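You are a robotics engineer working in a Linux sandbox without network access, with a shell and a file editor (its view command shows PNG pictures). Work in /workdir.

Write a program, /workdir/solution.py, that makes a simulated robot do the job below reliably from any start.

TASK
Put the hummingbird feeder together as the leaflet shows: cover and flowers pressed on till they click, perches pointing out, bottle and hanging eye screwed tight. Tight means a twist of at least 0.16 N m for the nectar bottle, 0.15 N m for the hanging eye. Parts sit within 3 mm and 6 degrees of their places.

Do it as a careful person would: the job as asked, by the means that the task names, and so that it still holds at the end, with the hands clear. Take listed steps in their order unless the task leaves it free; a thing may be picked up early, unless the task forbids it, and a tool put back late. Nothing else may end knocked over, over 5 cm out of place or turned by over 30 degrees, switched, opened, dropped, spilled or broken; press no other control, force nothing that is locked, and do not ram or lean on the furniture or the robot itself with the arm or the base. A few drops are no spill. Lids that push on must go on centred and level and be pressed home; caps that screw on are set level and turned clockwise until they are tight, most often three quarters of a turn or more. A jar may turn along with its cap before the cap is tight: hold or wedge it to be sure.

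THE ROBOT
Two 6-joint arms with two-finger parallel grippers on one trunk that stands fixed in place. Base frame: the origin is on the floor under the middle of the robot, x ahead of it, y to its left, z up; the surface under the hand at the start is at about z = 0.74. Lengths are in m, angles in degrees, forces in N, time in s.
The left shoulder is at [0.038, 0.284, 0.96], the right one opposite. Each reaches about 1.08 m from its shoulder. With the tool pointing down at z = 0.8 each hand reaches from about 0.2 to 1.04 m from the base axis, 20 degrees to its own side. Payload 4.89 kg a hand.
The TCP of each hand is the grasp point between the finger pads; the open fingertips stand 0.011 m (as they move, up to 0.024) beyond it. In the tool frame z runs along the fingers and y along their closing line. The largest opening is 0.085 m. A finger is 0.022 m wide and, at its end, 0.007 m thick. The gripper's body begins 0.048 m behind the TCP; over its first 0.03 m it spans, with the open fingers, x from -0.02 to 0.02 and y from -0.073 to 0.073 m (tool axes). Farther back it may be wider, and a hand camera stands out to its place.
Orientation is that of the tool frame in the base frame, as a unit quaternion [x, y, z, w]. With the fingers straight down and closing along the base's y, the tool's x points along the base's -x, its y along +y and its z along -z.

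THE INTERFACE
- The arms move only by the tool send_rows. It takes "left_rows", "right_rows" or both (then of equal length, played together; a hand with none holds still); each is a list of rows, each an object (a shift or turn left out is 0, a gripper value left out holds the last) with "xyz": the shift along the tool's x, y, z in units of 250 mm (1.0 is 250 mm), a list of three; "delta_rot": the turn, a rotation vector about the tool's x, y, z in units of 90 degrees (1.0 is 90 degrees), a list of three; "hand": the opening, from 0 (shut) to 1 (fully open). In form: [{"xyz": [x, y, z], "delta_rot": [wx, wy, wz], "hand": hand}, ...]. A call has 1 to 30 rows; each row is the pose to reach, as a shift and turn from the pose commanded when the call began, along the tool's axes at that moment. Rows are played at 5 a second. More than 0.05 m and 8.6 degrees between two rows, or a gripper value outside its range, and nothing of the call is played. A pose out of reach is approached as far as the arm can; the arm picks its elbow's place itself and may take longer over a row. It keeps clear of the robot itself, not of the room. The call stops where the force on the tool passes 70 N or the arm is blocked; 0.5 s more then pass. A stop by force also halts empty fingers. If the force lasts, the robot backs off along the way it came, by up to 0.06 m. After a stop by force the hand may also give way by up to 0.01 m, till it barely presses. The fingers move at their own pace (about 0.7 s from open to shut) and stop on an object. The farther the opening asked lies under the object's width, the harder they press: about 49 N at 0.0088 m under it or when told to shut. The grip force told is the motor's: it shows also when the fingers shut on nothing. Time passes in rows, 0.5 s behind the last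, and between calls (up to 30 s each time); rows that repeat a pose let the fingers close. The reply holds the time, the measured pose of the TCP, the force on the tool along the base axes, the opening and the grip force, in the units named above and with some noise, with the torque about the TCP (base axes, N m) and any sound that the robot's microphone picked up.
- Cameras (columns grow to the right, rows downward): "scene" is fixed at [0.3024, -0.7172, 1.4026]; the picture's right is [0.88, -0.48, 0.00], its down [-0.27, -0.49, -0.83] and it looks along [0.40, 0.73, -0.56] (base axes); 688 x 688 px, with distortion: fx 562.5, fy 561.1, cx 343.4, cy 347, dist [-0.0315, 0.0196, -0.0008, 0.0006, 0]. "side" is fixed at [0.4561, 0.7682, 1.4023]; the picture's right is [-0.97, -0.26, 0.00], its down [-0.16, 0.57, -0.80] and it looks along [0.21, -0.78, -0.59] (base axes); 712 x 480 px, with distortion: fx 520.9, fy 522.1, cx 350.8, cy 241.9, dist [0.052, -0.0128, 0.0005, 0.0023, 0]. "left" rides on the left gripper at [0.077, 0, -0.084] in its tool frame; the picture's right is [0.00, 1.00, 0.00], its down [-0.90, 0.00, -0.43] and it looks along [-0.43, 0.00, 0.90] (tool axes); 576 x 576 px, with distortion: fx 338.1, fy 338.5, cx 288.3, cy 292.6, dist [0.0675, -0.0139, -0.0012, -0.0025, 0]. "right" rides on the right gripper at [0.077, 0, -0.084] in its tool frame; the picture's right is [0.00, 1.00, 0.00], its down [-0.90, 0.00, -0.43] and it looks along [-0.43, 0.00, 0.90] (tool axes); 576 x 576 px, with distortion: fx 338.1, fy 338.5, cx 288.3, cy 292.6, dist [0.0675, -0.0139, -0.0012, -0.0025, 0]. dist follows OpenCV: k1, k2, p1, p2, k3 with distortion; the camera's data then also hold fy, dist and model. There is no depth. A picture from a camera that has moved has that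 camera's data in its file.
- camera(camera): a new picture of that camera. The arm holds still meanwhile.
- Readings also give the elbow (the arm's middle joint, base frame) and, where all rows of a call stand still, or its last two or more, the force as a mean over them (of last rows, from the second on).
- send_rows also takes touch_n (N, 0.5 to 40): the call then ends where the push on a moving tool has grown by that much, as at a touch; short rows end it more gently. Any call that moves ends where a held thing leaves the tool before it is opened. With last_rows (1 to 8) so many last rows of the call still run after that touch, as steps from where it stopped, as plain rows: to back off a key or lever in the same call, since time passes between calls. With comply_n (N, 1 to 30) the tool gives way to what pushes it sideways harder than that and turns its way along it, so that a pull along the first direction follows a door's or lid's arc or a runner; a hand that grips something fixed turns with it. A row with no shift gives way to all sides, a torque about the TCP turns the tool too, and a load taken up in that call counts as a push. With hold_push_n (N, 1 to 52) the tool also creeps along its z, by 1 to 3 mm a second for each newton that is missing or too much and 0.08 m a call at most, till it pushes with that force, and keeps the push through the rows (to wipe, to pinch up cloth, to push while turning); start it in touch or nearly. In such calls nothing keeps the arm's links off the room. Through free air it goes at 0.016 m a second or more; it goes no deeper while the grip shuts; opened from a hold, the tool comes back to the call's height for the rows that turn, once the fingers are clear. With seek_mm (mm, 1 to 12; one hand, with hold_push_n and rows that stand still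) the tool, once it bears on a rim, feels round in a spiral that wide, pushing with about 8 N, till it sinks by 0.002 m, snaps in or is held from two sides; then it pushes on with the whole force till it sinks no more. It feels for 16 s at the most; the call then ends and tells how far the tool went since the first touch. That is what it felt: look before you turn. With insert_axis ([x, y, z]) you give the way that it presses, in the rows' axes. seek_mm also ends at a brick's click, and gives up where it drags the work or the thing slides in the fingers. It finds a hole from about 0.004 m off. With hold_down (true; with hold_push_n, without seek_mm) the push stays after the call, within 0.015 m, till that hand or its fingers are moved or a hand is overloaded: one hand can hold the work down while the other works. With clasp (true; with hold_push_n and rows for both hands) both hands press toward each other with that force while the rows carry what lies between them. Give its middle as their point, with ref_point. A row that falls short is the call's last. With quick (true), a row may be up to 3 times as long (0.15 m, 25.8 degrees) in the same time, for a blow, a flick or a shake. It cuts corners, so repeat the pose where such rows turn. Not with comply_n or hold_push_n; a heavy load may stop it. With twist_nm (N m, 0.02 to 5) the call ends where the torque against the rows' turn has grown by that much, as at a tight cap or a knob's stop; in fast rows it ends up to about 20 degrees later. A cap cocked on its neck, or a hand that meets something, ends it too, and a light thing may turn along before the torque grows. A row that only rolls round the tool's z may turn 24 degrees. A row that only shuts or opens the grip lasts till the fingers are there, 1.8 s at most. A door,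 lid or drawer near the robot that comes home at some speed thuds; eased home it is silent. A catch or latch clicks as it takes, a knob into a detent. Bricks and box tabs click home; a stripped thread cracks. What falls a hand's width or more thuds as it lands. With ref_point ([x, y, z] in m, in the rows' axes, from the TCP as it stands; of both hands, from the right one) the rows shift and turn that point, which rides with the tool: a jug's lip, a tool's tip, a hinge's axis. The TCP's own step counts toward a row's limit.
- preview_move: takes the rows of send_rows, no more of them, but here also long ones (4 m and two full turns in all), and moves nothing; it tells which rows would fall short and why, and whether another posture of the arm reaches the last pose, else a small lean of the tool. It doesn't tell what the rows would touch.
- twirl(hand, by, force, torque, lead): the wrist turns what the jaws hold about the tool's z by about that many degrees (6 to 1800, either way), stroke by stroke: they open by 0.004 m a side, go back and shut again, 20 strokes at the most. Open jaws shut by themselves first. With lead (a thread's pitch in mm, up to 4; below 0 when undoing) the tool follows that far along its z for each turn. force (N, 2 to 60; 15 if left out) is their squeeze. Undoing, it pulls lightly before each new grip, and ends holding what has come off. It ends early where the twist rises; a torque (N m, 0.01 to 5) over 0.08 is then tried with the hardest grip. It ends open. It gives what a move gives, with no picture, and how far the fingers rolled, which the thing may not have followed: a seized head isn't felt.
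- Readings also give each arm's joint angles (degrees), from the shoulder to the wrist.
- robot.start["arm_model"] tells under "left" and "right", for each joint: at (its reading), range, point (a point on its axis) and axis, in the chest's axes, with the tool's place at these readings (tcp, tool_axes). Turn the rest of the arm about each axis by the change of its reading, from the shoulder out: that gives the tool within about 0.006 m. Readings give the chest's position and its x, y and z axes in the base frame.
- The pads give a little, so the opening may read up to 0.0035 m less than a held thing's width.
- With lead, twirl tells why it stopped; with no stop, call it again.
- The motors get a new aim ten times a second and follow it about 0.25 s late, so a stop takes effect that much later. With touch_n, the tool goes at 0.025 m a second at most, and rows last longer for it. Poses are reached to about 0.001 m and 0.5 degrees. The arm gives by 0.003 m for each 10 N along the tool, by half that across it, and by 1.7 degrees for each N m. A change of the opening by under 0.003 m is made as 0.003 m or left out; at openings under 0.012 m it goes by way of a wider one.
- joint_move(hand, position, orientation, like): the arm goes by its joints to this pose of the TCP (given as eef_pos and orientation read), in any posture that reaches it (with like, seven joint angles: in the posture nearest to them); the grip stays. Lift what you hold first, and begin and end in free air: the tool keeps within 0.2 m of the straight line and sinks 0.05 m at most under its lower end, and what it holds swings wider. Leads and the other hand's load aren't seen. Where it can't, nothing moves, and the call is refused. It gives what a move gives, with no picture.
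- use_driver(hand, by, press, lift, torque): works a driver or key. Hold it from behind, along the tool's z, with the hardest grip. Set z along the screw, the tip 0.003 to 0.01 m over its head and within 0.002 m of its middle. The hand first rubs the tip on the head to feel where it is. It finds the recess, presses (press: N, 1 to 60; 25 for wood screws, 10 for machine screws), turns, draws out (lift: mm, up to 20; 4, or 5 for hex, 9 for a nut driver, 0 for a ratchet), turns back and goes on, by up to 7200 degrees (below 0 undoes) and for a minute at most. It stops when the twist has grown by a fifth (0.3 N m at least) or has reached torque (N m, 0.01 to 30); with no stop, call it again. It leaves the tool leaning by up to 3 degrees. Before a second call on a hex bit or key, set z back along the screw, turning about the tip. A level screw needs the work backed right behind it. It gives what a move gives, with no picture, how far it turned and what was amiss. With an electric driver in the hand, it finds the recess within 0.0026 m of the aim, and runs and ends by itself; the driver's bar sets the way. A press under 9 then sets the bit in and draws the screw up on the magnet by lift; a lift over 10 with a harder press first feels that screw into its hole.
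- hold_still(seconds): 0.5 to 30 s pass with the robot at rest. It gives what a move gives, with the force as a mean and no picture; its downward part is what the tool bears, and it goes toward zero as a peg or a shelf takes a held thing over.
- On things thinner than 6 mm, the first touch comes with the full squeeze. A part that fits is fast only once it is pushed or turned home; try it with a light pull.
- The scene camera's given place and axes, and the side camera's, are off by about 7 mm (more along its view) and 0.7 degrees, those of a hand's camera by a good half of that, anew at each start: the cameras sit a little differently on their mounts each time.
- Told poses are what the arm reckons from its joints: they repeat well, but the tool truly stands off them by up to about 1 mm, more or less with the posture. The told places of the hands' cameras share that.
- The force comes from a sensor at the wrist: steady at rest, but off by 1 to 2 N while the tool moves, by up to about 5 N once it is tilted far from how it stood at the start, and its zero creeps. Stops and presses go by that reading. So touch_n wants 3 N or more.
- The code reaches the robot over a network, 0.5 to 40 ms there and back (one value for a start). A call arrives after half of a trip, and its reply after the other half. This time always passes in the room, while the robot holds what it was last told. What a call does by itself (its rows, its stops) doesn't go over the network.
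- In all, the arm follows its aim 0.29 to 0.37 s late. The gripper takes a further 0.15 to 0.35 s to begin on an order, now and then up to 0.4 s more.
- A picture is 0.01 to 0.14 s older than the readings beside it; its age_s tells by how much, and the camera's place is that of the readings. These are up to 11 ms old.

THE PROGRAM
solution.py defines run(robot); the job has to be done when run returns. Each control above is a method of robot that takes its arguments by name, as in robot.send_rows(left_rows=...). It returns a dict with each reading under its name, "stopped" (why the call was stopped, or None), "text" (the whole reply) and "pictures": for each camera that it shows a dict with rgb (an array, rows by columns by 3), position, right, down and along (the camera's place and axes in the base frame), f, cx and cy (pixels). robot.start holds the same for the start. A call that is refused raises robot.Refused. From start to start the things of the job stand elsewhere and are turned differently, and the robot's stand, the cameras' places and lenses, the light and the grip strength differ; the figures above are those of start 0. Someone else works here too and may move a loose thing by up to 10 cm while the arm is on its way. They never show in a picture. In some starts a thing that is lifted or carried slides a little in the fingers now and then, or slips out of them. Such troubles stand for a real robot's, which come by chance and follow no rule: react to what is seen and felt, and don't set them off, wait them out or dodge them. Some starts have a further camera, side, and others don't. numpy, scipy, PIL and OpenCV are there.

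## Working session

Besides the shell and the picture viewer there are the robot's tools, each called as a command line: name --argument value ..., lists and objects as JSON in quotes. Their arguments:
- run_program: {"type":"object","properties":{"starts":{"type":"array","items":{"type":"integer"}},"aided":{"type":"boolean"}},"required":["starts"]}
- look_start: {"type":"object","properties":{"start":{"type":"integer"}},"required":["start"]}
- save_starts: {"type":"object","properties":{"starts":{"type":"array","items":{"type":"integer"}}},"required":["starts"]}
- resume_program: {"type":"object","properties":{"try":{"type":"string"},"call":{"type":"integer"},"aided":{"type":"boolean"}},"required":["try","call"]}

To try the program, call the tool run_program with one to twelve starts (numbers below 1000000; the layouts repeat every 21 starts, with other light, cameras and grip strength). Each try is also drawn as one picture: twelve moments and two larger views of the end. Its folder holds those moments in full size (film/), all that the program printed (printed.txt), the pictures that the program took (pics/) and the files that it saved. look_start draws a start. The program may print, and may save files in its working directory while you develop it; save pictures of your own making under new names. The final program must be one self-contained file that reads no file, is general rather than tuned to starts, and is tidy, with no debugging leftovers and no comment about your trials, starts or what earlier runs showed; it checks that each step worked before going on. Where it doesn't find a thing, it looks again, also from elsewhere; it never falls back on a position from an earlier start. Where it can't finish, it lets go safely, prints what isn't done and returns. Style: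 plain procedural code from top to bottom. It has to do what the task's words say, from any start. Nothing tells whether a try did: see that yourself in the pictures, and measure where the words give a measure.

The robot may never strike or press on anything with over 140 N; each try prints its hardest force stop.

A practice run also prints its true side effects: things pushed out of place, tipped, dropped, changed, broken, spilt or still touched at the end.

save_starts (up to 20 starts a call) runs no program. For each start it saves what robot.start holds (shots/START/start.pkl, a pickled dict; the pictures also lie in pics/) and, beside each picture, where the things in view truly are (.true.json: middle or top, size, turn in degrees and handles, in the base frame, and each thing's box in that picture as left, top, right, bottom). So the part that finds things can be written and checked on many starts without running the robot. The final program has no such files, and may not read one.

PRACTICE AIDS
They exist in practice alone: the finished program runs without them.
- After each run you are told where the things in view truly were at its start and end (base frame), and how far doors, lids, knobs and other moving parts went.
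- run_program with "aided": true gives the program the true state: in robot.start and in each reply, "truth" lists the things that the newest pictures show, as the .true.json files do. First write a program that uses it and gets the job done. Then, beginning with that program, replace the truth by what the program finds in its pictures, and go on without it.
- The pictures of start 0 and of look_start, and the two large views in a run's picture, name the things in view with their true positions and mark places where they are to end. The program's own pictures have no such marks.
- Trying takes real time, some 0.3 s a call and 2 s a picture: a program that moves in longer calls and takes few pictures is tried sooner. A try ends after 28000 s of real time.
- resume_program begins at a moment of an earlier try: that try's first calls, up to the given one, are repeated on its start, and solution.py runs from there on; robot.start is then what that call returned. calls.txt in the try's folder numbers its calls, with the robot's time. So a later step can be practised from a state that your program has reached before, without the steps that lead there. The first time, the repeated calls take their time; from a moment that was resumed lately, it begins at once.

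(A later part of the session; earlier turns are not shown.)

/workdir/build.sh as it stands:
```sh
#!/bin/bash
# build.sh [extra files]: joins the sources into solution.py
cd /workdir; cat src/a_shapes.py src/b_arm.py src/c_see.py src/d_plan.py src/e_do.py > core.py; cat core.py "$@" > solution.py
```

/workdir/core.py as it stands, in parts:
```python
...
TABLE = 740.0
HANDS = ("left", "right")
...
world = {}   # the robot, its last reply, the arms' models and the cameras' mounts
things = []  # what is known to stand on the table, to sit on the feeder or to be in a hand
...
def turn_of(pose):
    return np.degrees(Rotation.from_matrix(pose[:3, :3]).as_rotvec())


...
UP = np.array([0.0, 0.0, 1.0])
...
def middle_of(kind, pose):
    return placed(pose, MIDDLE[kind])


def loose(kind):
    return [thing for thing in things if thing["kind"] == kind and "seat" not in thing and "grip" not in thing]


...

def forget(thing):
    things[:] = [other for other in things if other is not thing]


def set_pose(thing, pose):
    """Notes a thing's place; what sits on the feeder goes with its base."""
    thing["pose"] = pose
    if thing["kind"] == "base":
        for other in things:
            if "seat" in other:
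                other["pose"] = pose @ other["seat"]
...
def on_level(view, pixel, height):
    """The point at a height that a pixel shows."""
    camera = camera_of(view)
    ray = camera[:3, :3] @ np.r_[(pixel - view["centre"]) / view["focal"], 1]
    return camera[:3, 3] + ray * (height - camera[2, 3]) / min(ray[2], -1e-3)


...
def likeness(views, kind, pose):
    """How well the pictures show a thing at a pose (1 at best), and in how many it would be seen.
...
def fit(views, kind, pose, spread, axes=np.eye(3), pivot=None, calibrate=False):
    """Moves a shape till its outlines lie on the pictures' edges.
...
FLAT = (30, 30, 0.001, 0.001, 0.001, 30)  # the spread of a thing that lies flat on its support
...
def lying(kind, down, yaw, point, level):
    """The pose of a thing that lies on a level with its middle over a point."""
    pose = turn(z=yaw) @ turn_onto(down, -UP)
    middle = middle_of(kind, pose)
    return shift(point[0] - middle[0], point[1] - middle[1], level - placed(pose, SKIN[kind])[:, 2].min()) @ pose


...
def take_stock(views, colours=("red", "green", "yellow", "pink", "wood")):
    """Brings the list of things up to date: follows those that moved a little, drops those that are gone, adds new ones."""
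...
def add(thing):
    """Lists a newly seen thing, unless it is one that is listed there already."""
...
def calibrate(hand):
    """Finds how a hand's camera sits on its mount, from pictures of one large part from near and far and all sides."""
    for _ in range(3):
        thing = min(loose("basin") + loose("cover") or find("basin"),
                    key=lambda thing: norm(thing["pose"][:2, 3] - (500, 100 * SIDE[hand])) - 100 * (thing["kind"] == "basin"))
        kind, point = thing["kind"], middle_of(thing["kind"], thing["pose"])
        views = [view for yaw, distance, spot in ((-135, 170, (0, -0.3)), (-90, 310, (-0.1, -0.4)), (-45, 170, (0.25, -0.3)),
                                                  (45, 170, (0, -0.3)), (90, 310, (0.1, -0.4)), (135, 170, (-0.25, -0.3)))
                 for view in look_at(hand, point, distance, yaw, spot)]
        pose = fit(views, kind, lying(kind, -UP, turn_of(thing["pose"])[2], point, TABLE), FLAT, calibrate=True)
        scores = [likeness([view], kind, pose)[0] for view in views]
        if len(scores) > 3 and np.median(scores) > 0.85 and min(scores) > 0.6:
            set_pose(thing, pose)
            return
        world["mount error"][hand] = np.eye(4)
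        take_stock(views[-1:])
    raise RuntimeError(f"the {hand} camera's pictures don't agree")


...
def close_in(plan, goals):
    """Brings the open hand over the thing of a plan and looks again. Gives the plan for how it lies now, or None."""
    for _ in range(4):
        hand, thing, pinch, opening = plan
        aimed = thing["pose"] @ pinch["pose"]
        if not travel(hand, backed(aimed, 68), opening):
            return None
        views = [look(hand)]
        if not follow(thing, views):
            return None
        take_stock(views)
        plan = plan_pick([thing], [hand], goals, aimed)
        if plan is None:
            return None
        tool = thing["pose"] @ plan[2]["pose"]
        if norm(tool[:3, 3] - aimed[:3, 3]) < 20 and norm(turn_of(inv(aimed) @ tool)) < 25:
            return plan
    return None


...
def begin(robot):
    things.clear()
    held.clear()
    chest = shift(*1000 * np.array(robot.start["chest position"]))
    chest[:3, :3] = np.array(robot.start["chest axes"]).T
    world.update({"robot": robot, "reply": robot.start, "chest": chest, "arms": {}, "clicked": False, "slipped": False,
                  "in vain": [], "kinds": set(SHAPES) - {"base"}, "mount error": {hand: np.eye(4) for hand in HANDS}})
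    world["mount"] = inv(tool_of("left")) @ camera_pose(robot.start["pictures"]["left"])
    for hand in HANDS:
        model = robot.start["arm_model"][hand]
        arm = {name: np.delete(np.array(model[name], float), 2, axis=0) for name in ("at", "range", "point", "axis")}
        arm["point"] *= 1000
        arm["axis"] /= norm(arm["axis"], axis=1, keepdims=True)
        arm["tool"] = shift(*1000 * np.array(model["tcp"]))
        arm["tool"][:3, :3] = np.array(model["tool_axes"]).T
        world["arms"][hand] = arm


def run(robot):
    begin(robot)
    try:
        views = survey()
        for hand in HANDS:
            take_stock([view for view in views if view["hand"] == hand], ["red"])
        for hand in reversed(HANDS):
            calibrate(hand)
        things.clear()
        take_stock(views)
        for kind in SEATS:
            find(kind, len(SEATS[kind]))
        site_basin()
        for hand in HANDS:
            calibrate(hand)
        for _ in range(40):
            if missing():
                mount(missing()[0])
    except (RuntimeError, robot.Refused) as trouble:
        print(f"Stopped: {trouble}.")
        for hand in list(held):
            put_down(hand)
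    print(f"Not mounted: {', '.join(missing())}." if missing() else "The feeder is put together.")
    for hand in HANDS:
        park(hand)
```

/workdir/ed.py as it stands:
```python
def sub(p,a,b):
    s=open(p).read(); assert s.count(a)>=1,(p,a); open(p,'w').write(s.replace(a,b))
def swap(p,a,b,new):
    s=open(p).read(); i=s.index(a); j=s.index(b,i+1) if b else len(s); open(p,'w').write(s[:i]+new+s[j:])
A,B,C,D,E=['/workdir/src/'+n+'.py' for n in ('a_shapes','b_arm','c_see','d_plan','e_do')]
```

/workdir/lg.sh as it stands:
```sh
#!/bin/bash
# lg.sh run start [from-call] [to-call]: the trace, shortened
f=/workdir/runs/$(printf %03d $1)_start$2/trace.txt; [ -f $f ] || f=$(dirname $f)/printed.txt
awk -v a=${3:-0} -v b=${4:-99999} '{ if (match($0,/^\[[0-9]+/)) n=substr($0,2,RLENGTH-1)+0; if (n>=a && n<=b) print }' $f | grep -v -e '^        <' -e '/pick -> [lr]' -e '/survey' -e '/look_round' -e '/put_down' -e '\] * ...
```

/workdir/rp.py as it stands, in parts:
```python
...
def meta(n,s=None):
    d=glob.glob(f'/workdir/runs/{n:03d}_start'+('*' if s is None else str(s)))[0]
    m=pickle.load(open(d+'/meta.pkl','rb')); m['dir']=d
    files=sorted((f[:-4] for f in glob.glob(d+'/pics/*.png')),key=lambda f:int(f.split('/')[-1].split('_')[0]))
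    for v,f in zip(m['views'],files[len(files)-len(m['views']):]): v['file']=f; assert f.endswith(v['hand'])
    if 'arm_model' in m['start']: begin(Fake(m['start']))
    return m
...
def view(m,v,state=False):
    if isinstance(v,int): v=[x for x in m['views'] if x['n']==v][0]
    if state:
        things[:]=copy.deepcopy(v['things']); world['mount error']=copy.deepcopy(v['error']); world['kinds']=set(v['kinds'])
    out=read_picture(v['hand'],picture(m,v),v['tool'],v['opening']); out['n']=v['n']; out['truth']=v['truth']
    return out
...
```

View /workdir/v/a.png

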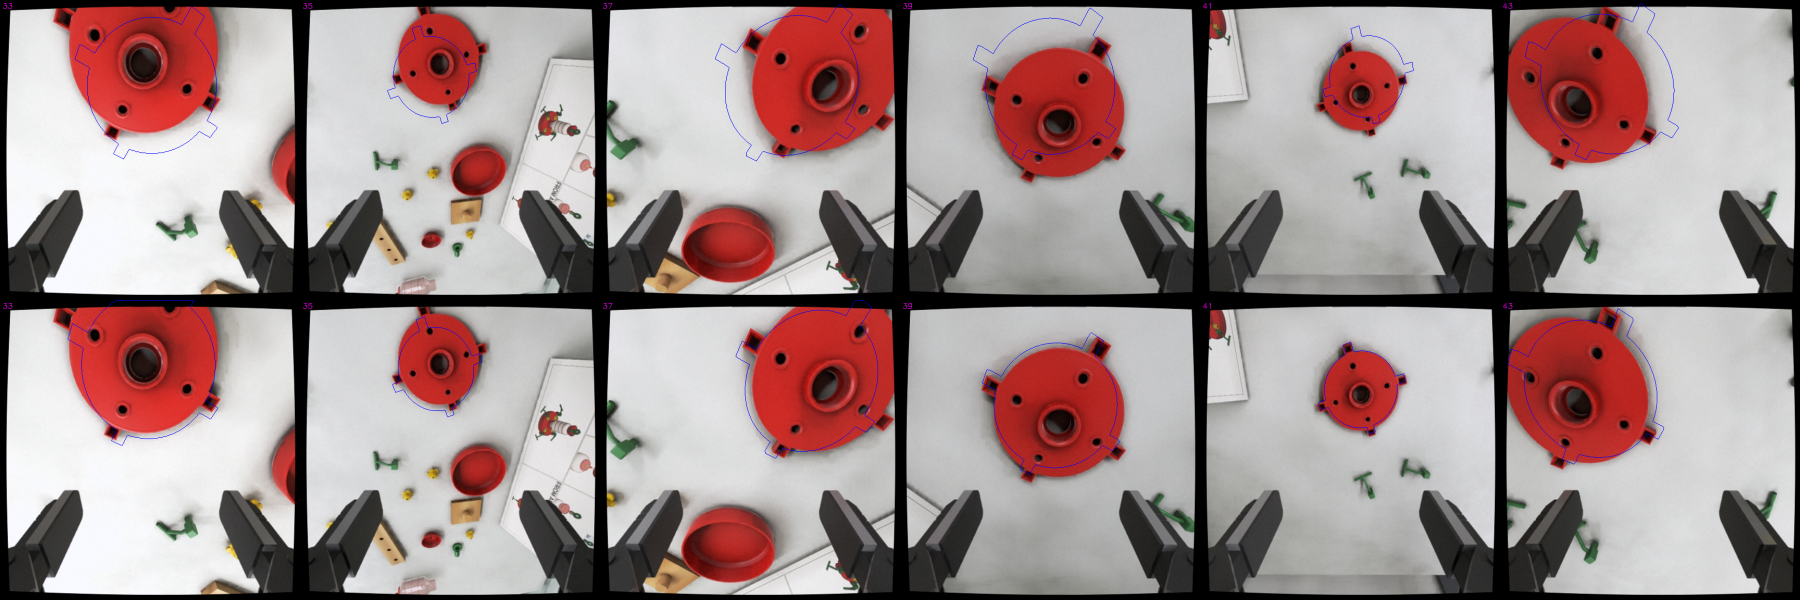

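```bash
cd /workdir; cat > q.py <<'EOF'
from ed import *
swap(D,'''        pose = fit(views, kind, lying(kind, -UP, turn_of(thing["pose"])[2], point, TABLE), FLAT, calibrate=True)''','''    raise RuntimeError(f"the {hand} camera''','''        forget(thing)
        before = world["mount error"][hand]
        pose = fit(views, kind, lying(kind, -UP, turn_of(thing["pose"])[2], point, TABLE), FLAT, calibrate=True)
        scores = [likeness([view], kind, pose)[0] for view in views]
        if len(scores) > 3 and np.median(scores) > 0.85 and min(scores) > 0.6:
            add(thing | {"pose": pose})
            return
        world["mount error"][hand] = before
        take_stock(views[-2:], ["red"])
''')
sub(D,'''    for _ in range(3):
        thing = min(loose("basin") + loose("cover")''','''    for _ in range(4):
        thing = min(loose("basin") + loose("cover")''')
sub(E,'''        for hand in HANDS:
            take_stock([view for view in views if view["hand"] == hand], ["red"])
        for hand in reversed(HANDS):
            calibrate(hand)
        things.clear()
''','''        for hand in reversed(HANDS):
            take_stock([view for view in views if view["hand"] == hand], ["red"])
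            calibrate(hand)
            things.clear()
''')
EOF
python q.py; ./build.sh dbg.py; cat > q2.py <<'EOF'
import sys
from rp import *
import core
# replay of the first calibration of each hand from recorded pictures
for arg in sys.argv[1:]:
    n,s=map(int,arg.split(':'))
    m=meta(n,s)
    out=[]
    for hand in ('right','left'):
        things.clear()
        sv=[view(m,v) for v in m['views'][:8] if v['hand']==hand]
        take_stock(sv,['red'])
        found=[t['kind'] for t in things]
        cv=[view(m,v) for v in m['views'] if v['hand']==hand and 'calibrate' in v['stack']][:6]
        target=on_level(cv[1],cv[1]['centre']+cv[1]['focal']*np.array((-.1,-.4)),754)
        c=loose('basin')+loose('cover')
        if not c: out.append(f'{hand}: none {found}'); continue
        thing=min(c,key=lambda t:norm(t['pose'][:3,3]-target))
        kind=thing['kind']; point=middle_of(kind,thing['pose']); forget(thing)
        pose=fit(cv,kind,lying(kind,-UP,turn_of(thing['pose'])[2],point,TABLE),FLAT,calibrate=True)
        sc=[likeness([v],kind,pose)[0] for v in cv]
        out.append(f"{hand} {found} {kind} off{(point-middle_of(kind,pose)).round(0)} med{np.median(sc):.2f} min{min(sc):.2f} e{world['mount error'][hand][:3,3].round(1)}")
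    print(arg,' | '.join(out),flush=True)
EOF
python q2.py 40:47 40:39 40:41 40:42 40:43 40:44 40:45 40:48 40:50 40:51 40:52 40:54 30:11 30:12 30:14 30:16 30:17 30:19 30:25 30:28 30:34
```

```text
40:47 right ['basin', 'moat', 'cover'] basin off[-1. -9. -0.] med0.99 min0.98 e[ 4.   0.9 -1.9] | left ['cover', 'basin'] cover off[-4.  2. 12.] med0.92 min0.90 e[ 0.3 -0.7 11.9]
40:39 right ['moat', 'basin'] basin off[-1.  4. -0.] med0.99 min0.99 e[-0.7  1.9 -0.2] | left ['cover', 'moat', 'basin'] basin off[-4. -2.  0.] med0.99 min0.98 e[0.2 2.9 4.6]
40:41 right ['basin', 'moat', 'basin'] basin off[5. 2. 0.] med0.99 min0.98 e[-0.6 -2.5  0.8] | left ['cover', 'basin'] basin off[ 4.  2. -0.] med0.99 min0.98 e[-5.1 -0.2 -1.7]
40:42 right ['basin', 'moat', 'cover'] basin off[ 2. -3. -0.] med0.99 min0.98 e[ 1.2 -3.3 -0.7] | left ['moat', 'cover', 'basin'] basin off[ 8. -4.  0.] med0.99 min0.99 e[ 1.1 -5.5 -1.1]
40:43 right ['moat', 'basin', 'cover'] basin off[-0. -4. -0.] med0.99 min0.98 e[ 4.   0.8 -2.4] | left ['cover', 'basin'] basin off[-2.  3. -0.] med0.99 min0.99 e[ 0.5  2.3 -6.9]
40:44 right ['moat', 'basin', 'cover'] basin off[ 3.  3. -0.] med0.99 min0.98 e[-4.  -2.7 -3. ] | left ['cover', 'basin'] basin off[ 5.  3. -0.] med0.99 min0.97 e[-4.8 -4.7 -0.4]
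40:45 right ['moat', 'basin'] basin off[-3. -3. -0.] med0.98 min0.95 e[ 1.9 -1.6  9.9] | left ['basin', 'cover'] cover off[-6. -9.  0.] med0.94 min0.93 e[8.7 2.9 4.2]
40:48 right ['moat', 'basin'] basin off[1. 5. 0.] med0.98 min0.97 e[-3.1 -1.3  5. ] | left ['cover', 'basin'] basin off[1. 3. 0.] med0.99 min0.98 e[ 1.6  0.1 -4.1]
40:50 right ['moat', 'basin'] basin off[ 2.  1. -0.] med0.99 min0.99 e[-1.6 -1.1  0.9] | left ['cover', 'basin'] basin off[-4.  1. -0.] med0.99 min0.98 e[ 2.1  2.2 -2.2]
40:51 right ['basin', 'moat', 'cover'] basin off[-5. -2. -0.] med0.96 min0.93 e[0.7 1.4 4.2] | left ['cover', 'basin'] basin off[-4.  2.  0.] med0.99 min0.97 e[-1.8  0.8 -3.2]
40:52 right ['moat', 'basin'] basin off[-1.  3.  0.] med0.99 min0.98 e[-0.9 -1.2  3.5] | left ['cover', 'basin'] basin off[-1. -7. -0.] med0.99 min0.97 e[ 7.   1.4 -1.8]
40:54 right ['moat', 'basin'] basin off[ 2. -1.  0.] med0.99 min0.96 e[ 2.4 -0.3  0.8] | left ['cover', 'moat', 'basin'] basin off[-5.  2. -0.] med0.99 min0.98 e[-0.9  2.2  1.1]
30:11 right ['moat', 'basin'] basin off[ 2.  2. -0.] med0.99 min0.97 e[-3.4 -1.4 -0.1] | left ['cover', 'basin', 'moat'] basin off[ 1.  1. -0.] med0.96 min0.95 e[-1.6 -1.7 -2.8]
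30:12 right ['moat', 'basin'] basin off[ 0.  8. -0.] med0.99 min0.98 e[-6.9 -2.2 -2.1] | left ['cover', 'moat', 'basin'] basin off[-5. -1. -0.] med0.99 min0.97 e[ 0.1  3.9 -1.1]
30:14 right ['moat', 'basin', 'cover'] basin off[ 1. -1. -0.] med0.98 min0.96 e[-1.9 -0.8 -3.6] | left ['cover', 'basin', 'moat'] basin off[ 1. -1. -0.] med0.98 min0.94 e[-2.2  1.8 -3.5]
30:16 right ['basin', 'moat', 'cover'] basin off[ 3. -5. -0.] med0.97 min0.96 e[ 3.  -1.9 -0.6] | left ['cover', 'basin'] basin off[-1.  1.  0.] med0.97 min0.94 e[-1.8  1.4  1.3]
30:17 right ['moat', 'basin', 'cover'] basin off[-5. -6. -0.] med0.99 min0.98 e[2.3 5.  1.2] | left ['cover', 'basin'] basin off[ 3. -1. -0.] med0.99 min0.99 e[ 2.2 -1.6 -6. ]
30:19 right ['moat', 'basin', 'basin'] basin off[ 1. -0. 14.] med0.97 min0.96 e[-1.5 -1.5  9.8] | left ['cover', 'basin', 'moat'] basin off[ 0. -5. -0.] med0.99 min0.97 e[ 2.  -1.8  1.3]
30:25 right ['moat', 'basin'] basin off[-1. -5. -0.] med0.99 min0.98 e[3.9 0.2 6.2] | left ['basin', 'cover'] basin off[-0.  1. -0.] med0.94 min0.93 e[ 0.9 -1.6 -5.1]
30:28 right ['moat', 'basin', 'cover'] basin off[-3. -2. -0.] med0.99 min0.98 e[-0.1 -1.  -0.2] | left ['cover', 'basin'] basin off[ 2.  5. -0.] med0.98 min0.97 e[-2.8 -1.1 -7.8]
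30:34 right ['moat', 'basin'] basin off[ 0. -8. -0.] med0.95 min0.94 e[ 0.8  1.9 -9.4] | left ['basin', 'cover', 'moat'] basin off[ 0. -3. -0.] med0.99 min0.98 e[ 3.6 -0.4 -1.5]
```

```bash
cd /workdir; for s in 39 41 42 43 44 45 48 50 51 52 54; do echo "== $s"; ./lg.sh 40 $s | grep -e 'left the tool' -e 'thud' -e 'press_home -> False' -e 'insert -> None' -e 'pick -> None' -e 'hand_over -> None' -e 'screw_tight -> False' -e 'take .*False' -e 'pop' -e 'crack' | cut -c1-130; done
```

```text
== 39
[104|196s] !! stopped in row 3 (left hand): the held thing left the tool; the commanded pose is now the measured one []
[112|215s] take right <flower [861.1 -117.6 751.1]> 12.80 -> False opening 0.0
[120|229s] /pick -> None 
[163|337s] take right <flower [818.1 -103.6 754.5]> 12.80 -> False opening 7.6
[171|350s] /pick -> None 
[176|382s] take right <flower [817.4 -105.5 754.7]> 12.80 -> False opening 8.0
[184|396s] /pick -> None 
[189|421s] take right <flower [817.5 -105.8 754.7]> 12.80 -> False opening 0.0
[198|442s] /pick -> None 
[228|514s] /pick -> None 
== 41
[157|309s] take right <flower [773.7 -455.4 751.2]> 12.80 -> False opening 0.0
[165|323s] /pick -> None 
== 42
[102|177s] !! stopped in row 4 (left hand): the held thing left the tool; the commanded pose is now the measured one []
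[129|226s] take right <flower [861.7 -88.5 751.2]> 12.80 -> False opening 0.0
[137|241s] /pick -> None 
== 43
[174|338s] /insert -> None 
== 44
[101|198s] !! stopped in row 4 (left hand): the held thing left the tool; the commanded pose is now the measured one []
[227|434s] !! stopped in row 7 (left hand): the held thing left the tool; the commanded pose is now the measured one []
[234|447s] /insert -> None 
[241|461s] !! stopped in row 15 (left hand): the held thing left the tool; the commanded pose is now the measured one []
[248|476s] /hand_over -> None 
[248|476s] /pick -> None 
== 45
[100|192s] !! stopped in row 4 (left hand): the held thing left the tool; the commanded pose is now the measured one []
[372|728s] !! None ['heard: pop']
== 48
[105|201s] !! stopped in row 4 (left hand): the held thing left the tool; the commanded pose is now the measured one []
[234|440s] /pick -> None 
[317|620s] !! stopped in row 8 (right hand): the held thing left the tool; the commanded pose is now the measured one ['heard: thu
[324|636s] /insert -> None 
== 50
[102|196s] !! stopped in row 4 (left hand): the held thing left the tool; the commanded pose is now the measured one []
[166|314s] take right <flower [977. -358.9 751.1]> 12.80 -> False opening 0.0
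[174|328s] /pick -> None 
== 51
[104|203s] !! stopped in row 4 (left hand): the held thing left the tool; the commanded pose is now the measured one []
[250|487s] /pick -> None 
== 52
[105|201s] !! stopped in row 4 (left hand): the held thing left the tool; the commanded pose is now the measured one []
[327|672s] /pick -> None 
== 54
[102|183s] !! stopped in row 4 (left hand): the held thing left the tool; the commanded pose is now the measured one []
[110|202s] take right <flower [692.5 -151.4 751.1]> 12.80 -> False opening 0.0
[118|217s] /pick -> None 
[277|522s] /pick -> None 
```

```bash
cd /workdir; ls; cat build.sh; wc -l src/*.py; ls runs | tail -30
```

```text
all.txt
build.sh
c1.py
c2.py
cl.py
core.py
dbg.py
e1.py
e10.py
e11.py
e12.py
e13.py
e14.py
e15.py
e16.py
e17.py
e18.py
e2.py
e3.py
e4.py
e5.py
e6.py
e7.py
e8.py
e9.py
ed.py
f1.py
k1.py
k2.py
lg.sh
lib0.py
m1.py
m2.py
m3.py
m4.py
mont.py
o1.txt
o2.txt
p1.py
p2.py
p3.py
pics
q.py
q2.py
rows31.py
rp.py
rp2.py
runs
shots
show.py
solution.py
src
src_bak1
src_bak2
src_bak3
src_bak4
start0
t.py
t1.py
t5.py
tr.py
v
v1.py
v2.py
v3.py
v4.py
vis0.py
x1.py
x2.py
x3.py
x4.py
x5.py
x6.py
#!/bin/bash
# build.sh [extra files]: joins the sources into solution.py
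cd /workdir; cat src/a_shapes.py src/b_arm.py src/c_see.py src/d_plan.py src/e_do.py > core.py; cat core.py "$@" > solution.py
  231 src/a_shapes.py
  167 src/b_arm.py
  386 src/c_see.py
  250 src/d_plan.py
  453 src/e_do.py
 1487 total
030_start19
030_start20
030_start25
030_start28
030_start31
030_start34
031_start31
032_start31
033_start31
034_start0
035_start17
036_start17
037_start17
038_start17
039_start17
040_start39
040_start41
040_start42
040_start43
040_start44
040_start45
040_start47
040_start48
040_start50
040_start51
040_start52
040_start54
041_start17
042_start17
043_start17
```

```bash
cd /workdir; cat src/a_shapes.py src/b_arm.py
```

```text
"""Puts the hummingbird feeder together with two arms.

The hand cameras pick the parts out by colour and fit their shapes to the outlines. Each part is
gripped in the least awkward way that clears its neighbours, passed to the other hand where it has
to be turned upright, measured in the fingers and lowered onto its seat by touch. Then it is pressed
till it clicks or screwed till it is tight, and looked at before the next part is begun.

Poses are 4 x 4 matrices in the base frame. Lengths are in mm and angles in degrees.
"""
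from itertools import product

import cv2
import numpy as np
from numpy.linalg import inv, norm
from scipy.ndimage import map_coordinates
from scipy.spatial import ConvexHull, cKDTree
from scipy.spatial.transform import Rotation

TABLE = 740.0
HANDS = ("left", "right")
OTHER = {"left": "right", "right": "left"}
SIDE = {"left": 1, "right": -1}
WIDE = 85.0

world = {}   # the robot, its last reply, the arms' models and the cameras' mounts
things = []  # what is known to stand on the table, to sit on the feeder or to be in a hand
held = {}    # hand: the thing in it


# ---------------------------------------------------------------- poses

def shift(x=0.0, y=0.0, z=0.0):
    pose = np.eye(4)
    pose[:3, 3] = x, y, z
    return pose


def turn(x=0.0, y=0.0, z=0.0):
    """The pose of a rotation vector."""
    pose = np.eye(4)
    pose[:3, :3] = cv2.Rodrigues(np.radians([x, y, z]))[0]
    return pose


def turn_of(pose):
    return np.degrees(Rotation.from_matrix(pose[:3, :3]).as_rotvec())


def turn_onto(start, end):
    """The least turn that takes one direction into another."""
    axis = np.cross(start, end)
    angle = np.degrees(np.arctan2(norm(axis), np.dot(start, end)))
    return turn(*angle * axis / norm(axis)) if norm(axis) > 1e-9 else turn(y=angle)


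def about(point, motion):
    return shift(*point) @ motion @ shift(*-np.asarray(point))


def placed(pose, points):
    return points @ pose[:3, :3].T + pose[:3, 3]


def angle_between(first, second):
    return np.degrees(np.arccos(np.clip(np.dot(first, second) / norm(first) / norm(second), -1, 1)))


def between(start, end, step=45.0, angle=8.0):
    """Evenly spaced poses that lead from start to end."""
    way, swing = end[:3, 3] - start[:3, 3], turn_of(inv(start) @ end)
    count = int(np.ceil(max(norm(way) / step, norm(swing) / angle, 1)))
    return [shift(*way * k / count) @ start @ turn(*swing * k / count) for k in range(1, count + 1)]


UP = np.array([0.0, 0.0, 1.0])
DOWN = turn(y=180)


# ---------------------------------------------------------------- the parts

def lathe(profile, x=0.0, sides=48):
    angles = np.arange(sides) * 2 * np.pi / sides
    return np.vstack([np.c_[x + r * np.cos(angles), r * np.sin(angles), np.full(sides, z)] for r, z in profile])


def box(x0, x1, y0, y1, z0, z1):
    return np.array([[x, y, z] for x in (x0, x1) for y in (y0, y1) for z in (z0, z1)], float)


def rod(start, end, radius, sides=12):
    way = np.subtract(end, start)
    return placed(shift(*start) @ turn_onto(UP, way), lathe([(radius, 0), (radius, norm(way))], sides=sides))


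def around(piece, count):
    return [placed(turn(z=360 * k / count), piece) for k in range(count)]


def skin(pieces, spacing=4.0):
    """Points all over the surface of convex pieces."""
    points = []
    for piece in pieces:
        faces = np.unique(ConvexHull(piece).equations.round(4), axis=0)
        axes = [np.linspace(a, b, int((b - a) / spacing) + 2) for a, b in zip(piece.min(0), piece.max(0))]
        grid = np.stack(np.meshgrid(*axes), -1).reshape(-1, 3)
        heights = grid @ faces[:, :3].T + faces[:, 3]
        near = np.abs(heights.max(1)) < spacing / 2
        points += [piece, (grid - heights.max(1)[:, None] * faces[heights.argmax(1), :3])[near]]
    return np.vstack(points)


# A shape is a set of convex pieces for each of its colours, the main colour first. Its origin lies
# under its axis, and z points up as the part sits in the finished feeder.
BASIN = lathe([(52, 0), (60, 8), (60, 28)], sides=72)
COVER = [lathe([(56, 0), (64, 5.5), (64, 10.5), (63.2, 12)], sides=72), lathe([(19, 12), (19, 28)], sides=24),
         *around(box(55, 77.7, -6.7, 6.7, 3.3, 11.2), 4)]
SHAPES = {
    "basin": {"red": [BASIN]},
    "cover": {"red": COVER},
    "base": {"red": [BASIN] + [piece + 19 * UP for piece in COVER]},
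    "flower": {"yellow": [lathe([(2.4, 0), (3.7, 3), (3.7, 9)], sides=12),
                          lathe([(6.5, 9), (6.5, 19.8), (4.9, 22.3)], sides=16),
                          *around(lathe([(5, 9), (5, 11)], x=7.9, sides=16), 5)]},
    "perch": {"green": [box(-4, 4, -4, 4, 0, 12),
                        np.vstack([box(-5, 5, -5, 5, 12, 28), box(-6, 6, -5, 5, 13, 27), box(-5, 5, -6, 6, 13, 27)]),
                        rod((0, 0, 18.2), (14.3, 0, 18.2), 2.5), rod((14.3, 0, 18.2), (38, 0, 3), 2.5),
                        rod((38, -20, 3), (38, 20, 3), 3)]},
    "bottle": {"pink": [lathe([(15, 0), (15, 20)], sides=24),
                        lathe([(15, 18), (28, 34), (28, 102), (25, 107), (18, 110)], sides=32)],
               "red": [lathe([(16.8, 110), (16.8, 114)], sides=32)],
               "brass": [lathe([(3, 114), (3, 126)], sides=8)]},
    "moat": {"red": [lathe([(20, 0), (27, 16)])]},
    "eye": {"green": [lathe([(8, 0), (8, 17)], sides=24), rod((0, -4, 30), (0, 4, 30), 14.3, sides=32)]},
    "flower holder": {"wood": [box(-92, 92, -20, 20, 0, 14)]},
    "bottle holder": {"wood": [box(-38, 38, -38, 38, 0, 10), lathe([(11, 10), (11, 26)], sides=12)]},
}
COLOUR = {kind: next(iter(shape)) for kind, shape in SHAPES.items()}
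SKIN = {kind: skin(sum(shape.values(), [])) for kind, shape in SHAPES.items()}
SKIN["basin"] = SKIN["basin"][(SKIN["basin"][:, 2] < 4) | (norm(SKIN["basin"][:, :2], axis=1) > 55)]  # it is hollow
MIDDLE = {kind: (points.min(0) + points.max(0)) / 2 for kind, points in SKIN.items()}

# The ways a thing can lie: its own direction that then points down, and the turn after which it looks alike.
LIES = {
    "basin": [((0, 0, -1), 1)],
    "cover": [((0, 0, -1), 90)],
    "base": [((0, 0, -1), 90)],
    "flower": [((0, 0, -1), 72), ((-0.66, 0, -0.75), 360), ((-0.87, 0, 0.5), 360), ((0, 0, 1), 72)],
    "perch": [((0, 0, -1), 360), ((0.56, 0, 0.83), 360), ((-0.32, 0.95, 0), 360), ((-0.32, -0.95, 0), 360),
              ((0, 0.84, 0.54), 360), ((0, -0.84, 0.54), 360), ((-1, 0, 0), 360)],
    "bottle": [((1, 0, 0), 360), ((0, 0, -1), 1)],
    "moat": [((0, 0, -1), 1), ((0, 0, 1), 1)],
    "eye": [((0, 0.99, 0.14), 360), ((0, 0, -1), 180)],
    "flower holder": [((0, 0, -1), 180)],
    "bottle holder": [((0, 0, -1), 90)],
}

# Where the parts sit, from the middle of the basin's foot.
QUARTERS = [turn(z=yaw) for yaw in (0, 90, 180, 270)]
SEATS = {
    "cover": [shift(z=19)],
    "flower": [quarter @ shift(45, 0, 24) for quarter in QUARTERS],
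    "perch": [quarter @ shift(70, 0, 19) for quarter in QUARTERS],
    "bottle": [shift(z=31)],
    "moat": [shift(z=145)],
    "eye": [shift(z=148)],
}
# A part's height over its seat when it meets the rim, and when it has gone in as far as it goes freely.
ENTRY = {"cover": (9, 2), "flower": (8, 1), "perch": (12, 0), "bottle": (16, 6), "moat": (12, 0), "eye": (9, 4.5)}
SAG = about((0, 0, 6), turn(y=6))  # a perch hangs in its socket's play
# Of the parts that screw on: pitch, the wrist's stroke, the opening in which they stand free, the turn that is too much.
THREADS = {"bottle": (3.2, 220, 72, 1500), "eye": (1.0, 180, 42, 3000)}
TIGHT = 0.26  # N m, with room over what the bottle and the eye ask for

# Ways to pinch a part: width, the height that the pads stay over, how far the tips go past the axis
# when they come from the side, the pinch's distance from the axis, turns about the axis, leans from it.
ALL_ROUND = np.arange(0, 360, 15)
LEANS = (0, -15, 15, -30, 30, -45, 45)
PINCHES = {
    "basin": [(3, 12, 11, radius, ALL_ROUND, LEANS) for radius in (58.5, -58.5)],
    "cover": [(38, 14, 11, 0, ALL_ROUND, LEANS)],
    "flower": [(12.8, 12.3, 11, 0, ALL_ROUND, LEANS)],
    "perch": [(12, 15, 11, 0, (0, 180), LEANS), (12, 22, 11, 0, (90, 270), LEANS)],
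    "bottle": [(56, 72, 11, 0, ALL_ROUND, (0,))],
    "moat": [(54, 4, 11, 0, ALL_ROUND, LEANS)],
    "eye": [(8, 21, 11, 0, (0, 180), (0,))],
}
# Pinches of an end that leave the top free for the other hand, with that end's place for the distance.
# Here the pads stay under the height.
SIDEWAYS = [sign * lean for sign in (1, -1) for lean in (60, 75, 90, 105, 120)]
FOOT = turn(x=180)
LOW_PINCHES = {
    "flower": [(7.4, 7.2, 5, FOOT, ALL_ROUND, (0, -30, 30, -60, 60, -75, 75, -90, 90))],
    "perch": [(8, 10.5, 4, FOOT, (0, 90, 180, 270), range(-90, 91, 15)),
              *[(6, 14, 4, shift(38, 20 * side, 3) @ turn(x=-90 * side), ALL_ROUND[::3], (0, -20, 20, -90, 90))
                for side in (1, -1)]],
    "bottle": [(56, 60, 14, FOOT, ALL_ROUND, SIDEWAYS)],
    "moat": [(51, 13, 11, FOOT, ALL_ROUND, LEANS)],
    "eye": [(16, 15, 5, FOOT, ALL_ROUND, SIDEWAYS + [-45, 45, -98, 98])],
}


def middle_of(kind, pose):
    return placed(pose, MIDDLE[kind])


def loose(kind):
    return [thing for thing in things if thing["kind"] == kind and "seat" not in thing and "grip" not in thing]


def mounted(kind):
    return [thing for thing in things if thing["kind"] == kind and "seat" in thing]


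def missing():
    """The parts that aren't on the feeder yet, in the leaflet's order."""
    return [kind for kind, seats in SEATS.items() if kind in world["kinds"] for _ in seats[len(mounted(kind)):]]


def forget(thing):
    things[:] = [other for other in things if other is not thing]


def set_pose(thing, pose):
    """Notes a thing's place; what sits on the feeder goes with its base."""
    thing["pose"] = pose
    if thing["kind"] == "base":
        for other in things:
            if "seat" in other:
                other["pose"] = pose @ other["seat"]


# ---------------------------------------------------------------- the hands and arms

def fingertip(opening):
    """How far the fingertips stand beyond the TCP."""
    return np.sqrt(57.15 ** 2 - (opening / 2 - 5.3) ** 2) - 32.4


def hand_boxes(opening):
    """Boxes round the pad, finger, links, body and camera, for the tool's side with positive y."""
    tip, half = fingertip(opening), opening / 2
    return np.array([[-11, 11, half, half + 7.5, tip - 19, tip],
                     [-11, 11, half, half + 17, tip - 37, tip - 19],
                     [-20, 20, max(half - 11, 0), half + 31, -48, tip - 37],
                     [-38, 38, 0, max(half + 31, 60), -140, -48],
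                     [38, 102, 0, 26, -128, -72]])


def hand_points(opening, count=2):
    grids = [np.meshgrid(*[np.linspace(a, b, count) for a, b in part.reshape(3, 2)]) for part in hand_boxes(opening)]
    points = np.vstack([np.stack(grid, -1).reshape(-1, 3) for grid in grids])
    return np.vstack([points, points * (1, -1, 1)])


def hand_gap(tool, boxes, points):
    """The least distance between the hand's boxes and points."""
    local = placed(inv(tool), points)
    local[:, 1] = np.abs(local[:, 1])
    outside = np.maximum(np.maximum(boxes[:, None, 0::2] - local, local - boxes[:, None, 1::2]), 0)
    return np.sqrt((outside ** 2).sum(2).min())


def arm_pose(hand, angles):
    """The tool's pose and the joints' places and axes for six joint angles."""
    model = world["arms"][hand]
    pose, points, axes = world["chest"], [], []
    for angle, at, point, axis in zip(angles, model["at"], model["point"], model["axis"]):
        points.append(placed(pose, point))
        axes.append(pose[:3, :3] @ axis)
        pose = pose @ about(point, turn(*axis * (angle - at)))
    return pose @ model["tool"], np.array(points), np.array(axes)


def arm_angles(hand, tool):
    """Joint angles that reach a pose with some room to their limits, or None."""
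    model = world["arms"][hand]
    angles = model["at"].copy()
    for _ in range(30):
        pose, points, axes = arm_pose(hand, angles)
        error = np.r_[tool[:3, 3] - pose[:3, 3], 300 * np.radians(turn_of(tool @ inv(pose)))]
        if norm(error) < 0.5:
            angles[5] = (angles[5] + 180) % 360 - 180
            room = np.minimum(angles - model["range"][:, 0], model["range"][:, 1] - angles)
            return angles if room.min() > 6 and room[2] > 14 and 20 < angles[4] < 160 else None
        slopes = np.vstack([np.cross(axes, pose[:3, 3] - points).T, 300 * axes.T])
        step = np.degrees(slopes.T @ np.linalg.solve(slopes @ slopes.T + 100 * np.eye(6), error))
        angles += step / max(1, np.abs(step[:5]).max() / 25)
        angles[2] = max(angles[2], 8)
    return None


def outward(hand, point):
    """The level direction from the arm's first joint to a point."""
    way = (point - placed(world["chest"], world["arms"][hand]["point"][0])) * (1, 1, 0)
    return way / norm(way)


def tool_of(hand):
    pose = shift(*1000 * np.array(world["reply"][hand + "_eef_pos"]))
    pose[:3, :3] = Rotation.from_quat(world["reply"][hand + "_orientation"]).as_matrix()
    return pose


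def angles_of(hand):
    return np.delete(world["reply"][hand + "_joint angles"], 2)


def roll_of(hand):
    """The angle of the wrist's last joint, counted about the tool's z for either arm."""
    model = world["arms"][hand]
    return angles_of(hand)[5] * np.sign(model["axis"][5] @ model["tool"][:3, 2])


def opening_of(hand):
    return 1000 * world["reply"][hand + "_gripper_width"]


def load_on(hand):
    """The upward force on the tool and the twist about the upright."""
    return np.array([world["reply"][hand + "_contact_force"][2], world["reply"][hand + "_moment"][2]])


def send(hand, poses, opening=None, **options):
    """Moves the tool through poses, counted from where it is measured. Tells whether it got through."""
    for first in range(0, len(poses), 30):
        rows, start = [], inv(poses[first - 1] if first else tool_of(hand))
        for pose in poses[first:first + 30]:
            rows.append({"xyz": list((start @ pose)[:3, 3] / 250), "delta_rot": list(turn_of(start @ pose) / 90)})
            if opening is not None:
                rows[-1]["hand"] = float(np.clip(opening / WIDE, 0, 1))
        reply = world["reply"] = world["robot"].send_rows(**{hand + "_rows": rows}, **options)
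        world["clicked"] |= any("heard" in line and ("snap" in line or "click" in line)
                                for line in reply["text"].splitlines())
        if hand in held:
            held[hand]["pose"] = tool_of(hand) @ held[hand]["grip"]
        if reply["stopped"]:
            world["slipped"] |= "left the tool" in reply["stopped"]
            return False
    return True


def move(hand, goal, opening=None, step=45.0, **options):
    """Moves the tool in a straight line and lets it settle."""
    return send(hand, between(tool_of(hand), goal, step) + [goal], opening, **options)


def set_fingers(hand, opening):
    send(hand, [tool_of(hand)] * 2, opening)
    return opening_of(hand)


def shortfall(hand, tool):
    """How far the hand, with what it holds, hangs under the height at which it clears everything."""
    points = hand_points(0)
    if hand in held:
        points = np.vstack([points, placed(held[hand]["grip"], SKIN[held[hand]["kind"]])])
    tops = [placed(thing["pose"], SKIN[thing["kind"]])[:, 2].max() for thing in things if "grip" not in thing]
    return max(0.0, max([TABLE + 55] + tops) + 20 - placed(tool, points)[:, 2].min())


def overhead(hand, tool):
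    """The pose over this one that clears everything, drawn in toward the arm as far as reach demands."""
    raised = shift(z=shortfall(hand, tool)) @ tool
    for pull in range(0, 161, 20):
        pose = shift(*-pull * outward(hand, tool[:3, 3])) @ raised
        angles = arm_angles(hand, pose)
        if angles is not None:
            return pose, angles
    return raised, None


def travel(hand, goal, opening=None, alone=True):
    """Goes up, across with each joint turning evenly, and down to the goal. The other arm makes room first."""
    if alone:
        park(OTHER[hand])
    start = tool_of(hand)
    if norm(goal[:3, 3] - start[:3, 3]) < 25 and norm(turn_of(inv(start) @ goal)) < 10:
        return move(hand, goal, opening)
    (first, first_angles), (last, last_angles) = overhead(hand, start), overhead(hand, goal)
    if last_angles is None:
        return False
    if first_angles is None:
        first_angles = angles_of(hand)
    count = len(between(first, last)) + int(abs(last_angles[5] - first_angles[5]) // 180) * 20
    across = [arm_pose(hand, angles)[0] for angles in np.linspace(first_angles, last_angles, count + 2)[1:-1]]
    poses = [start]
    for pose in [first] + [shift(z=shortfall(hand, pose)) @ pose for pose in across] + [last, goal]:
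        if not np.allclose(pose, poses[-1], atol=1e-4):
            poses += between(poses[-1], pose, 48.0, 8.4)
    return send(hand, poses[1:] + [goal], opening) and norm(tool_of(hand)[:3, 3] - goal[:3, 3]) < 6


def park(hand):
    pose = shift(430, 520 * SIDE[hand], 1030) @ DOWN
    if norm(tool_of(hand)[:3, 3] - pose[:3, 3]) > 30:
        travel(hand, pose, alone=False)
```

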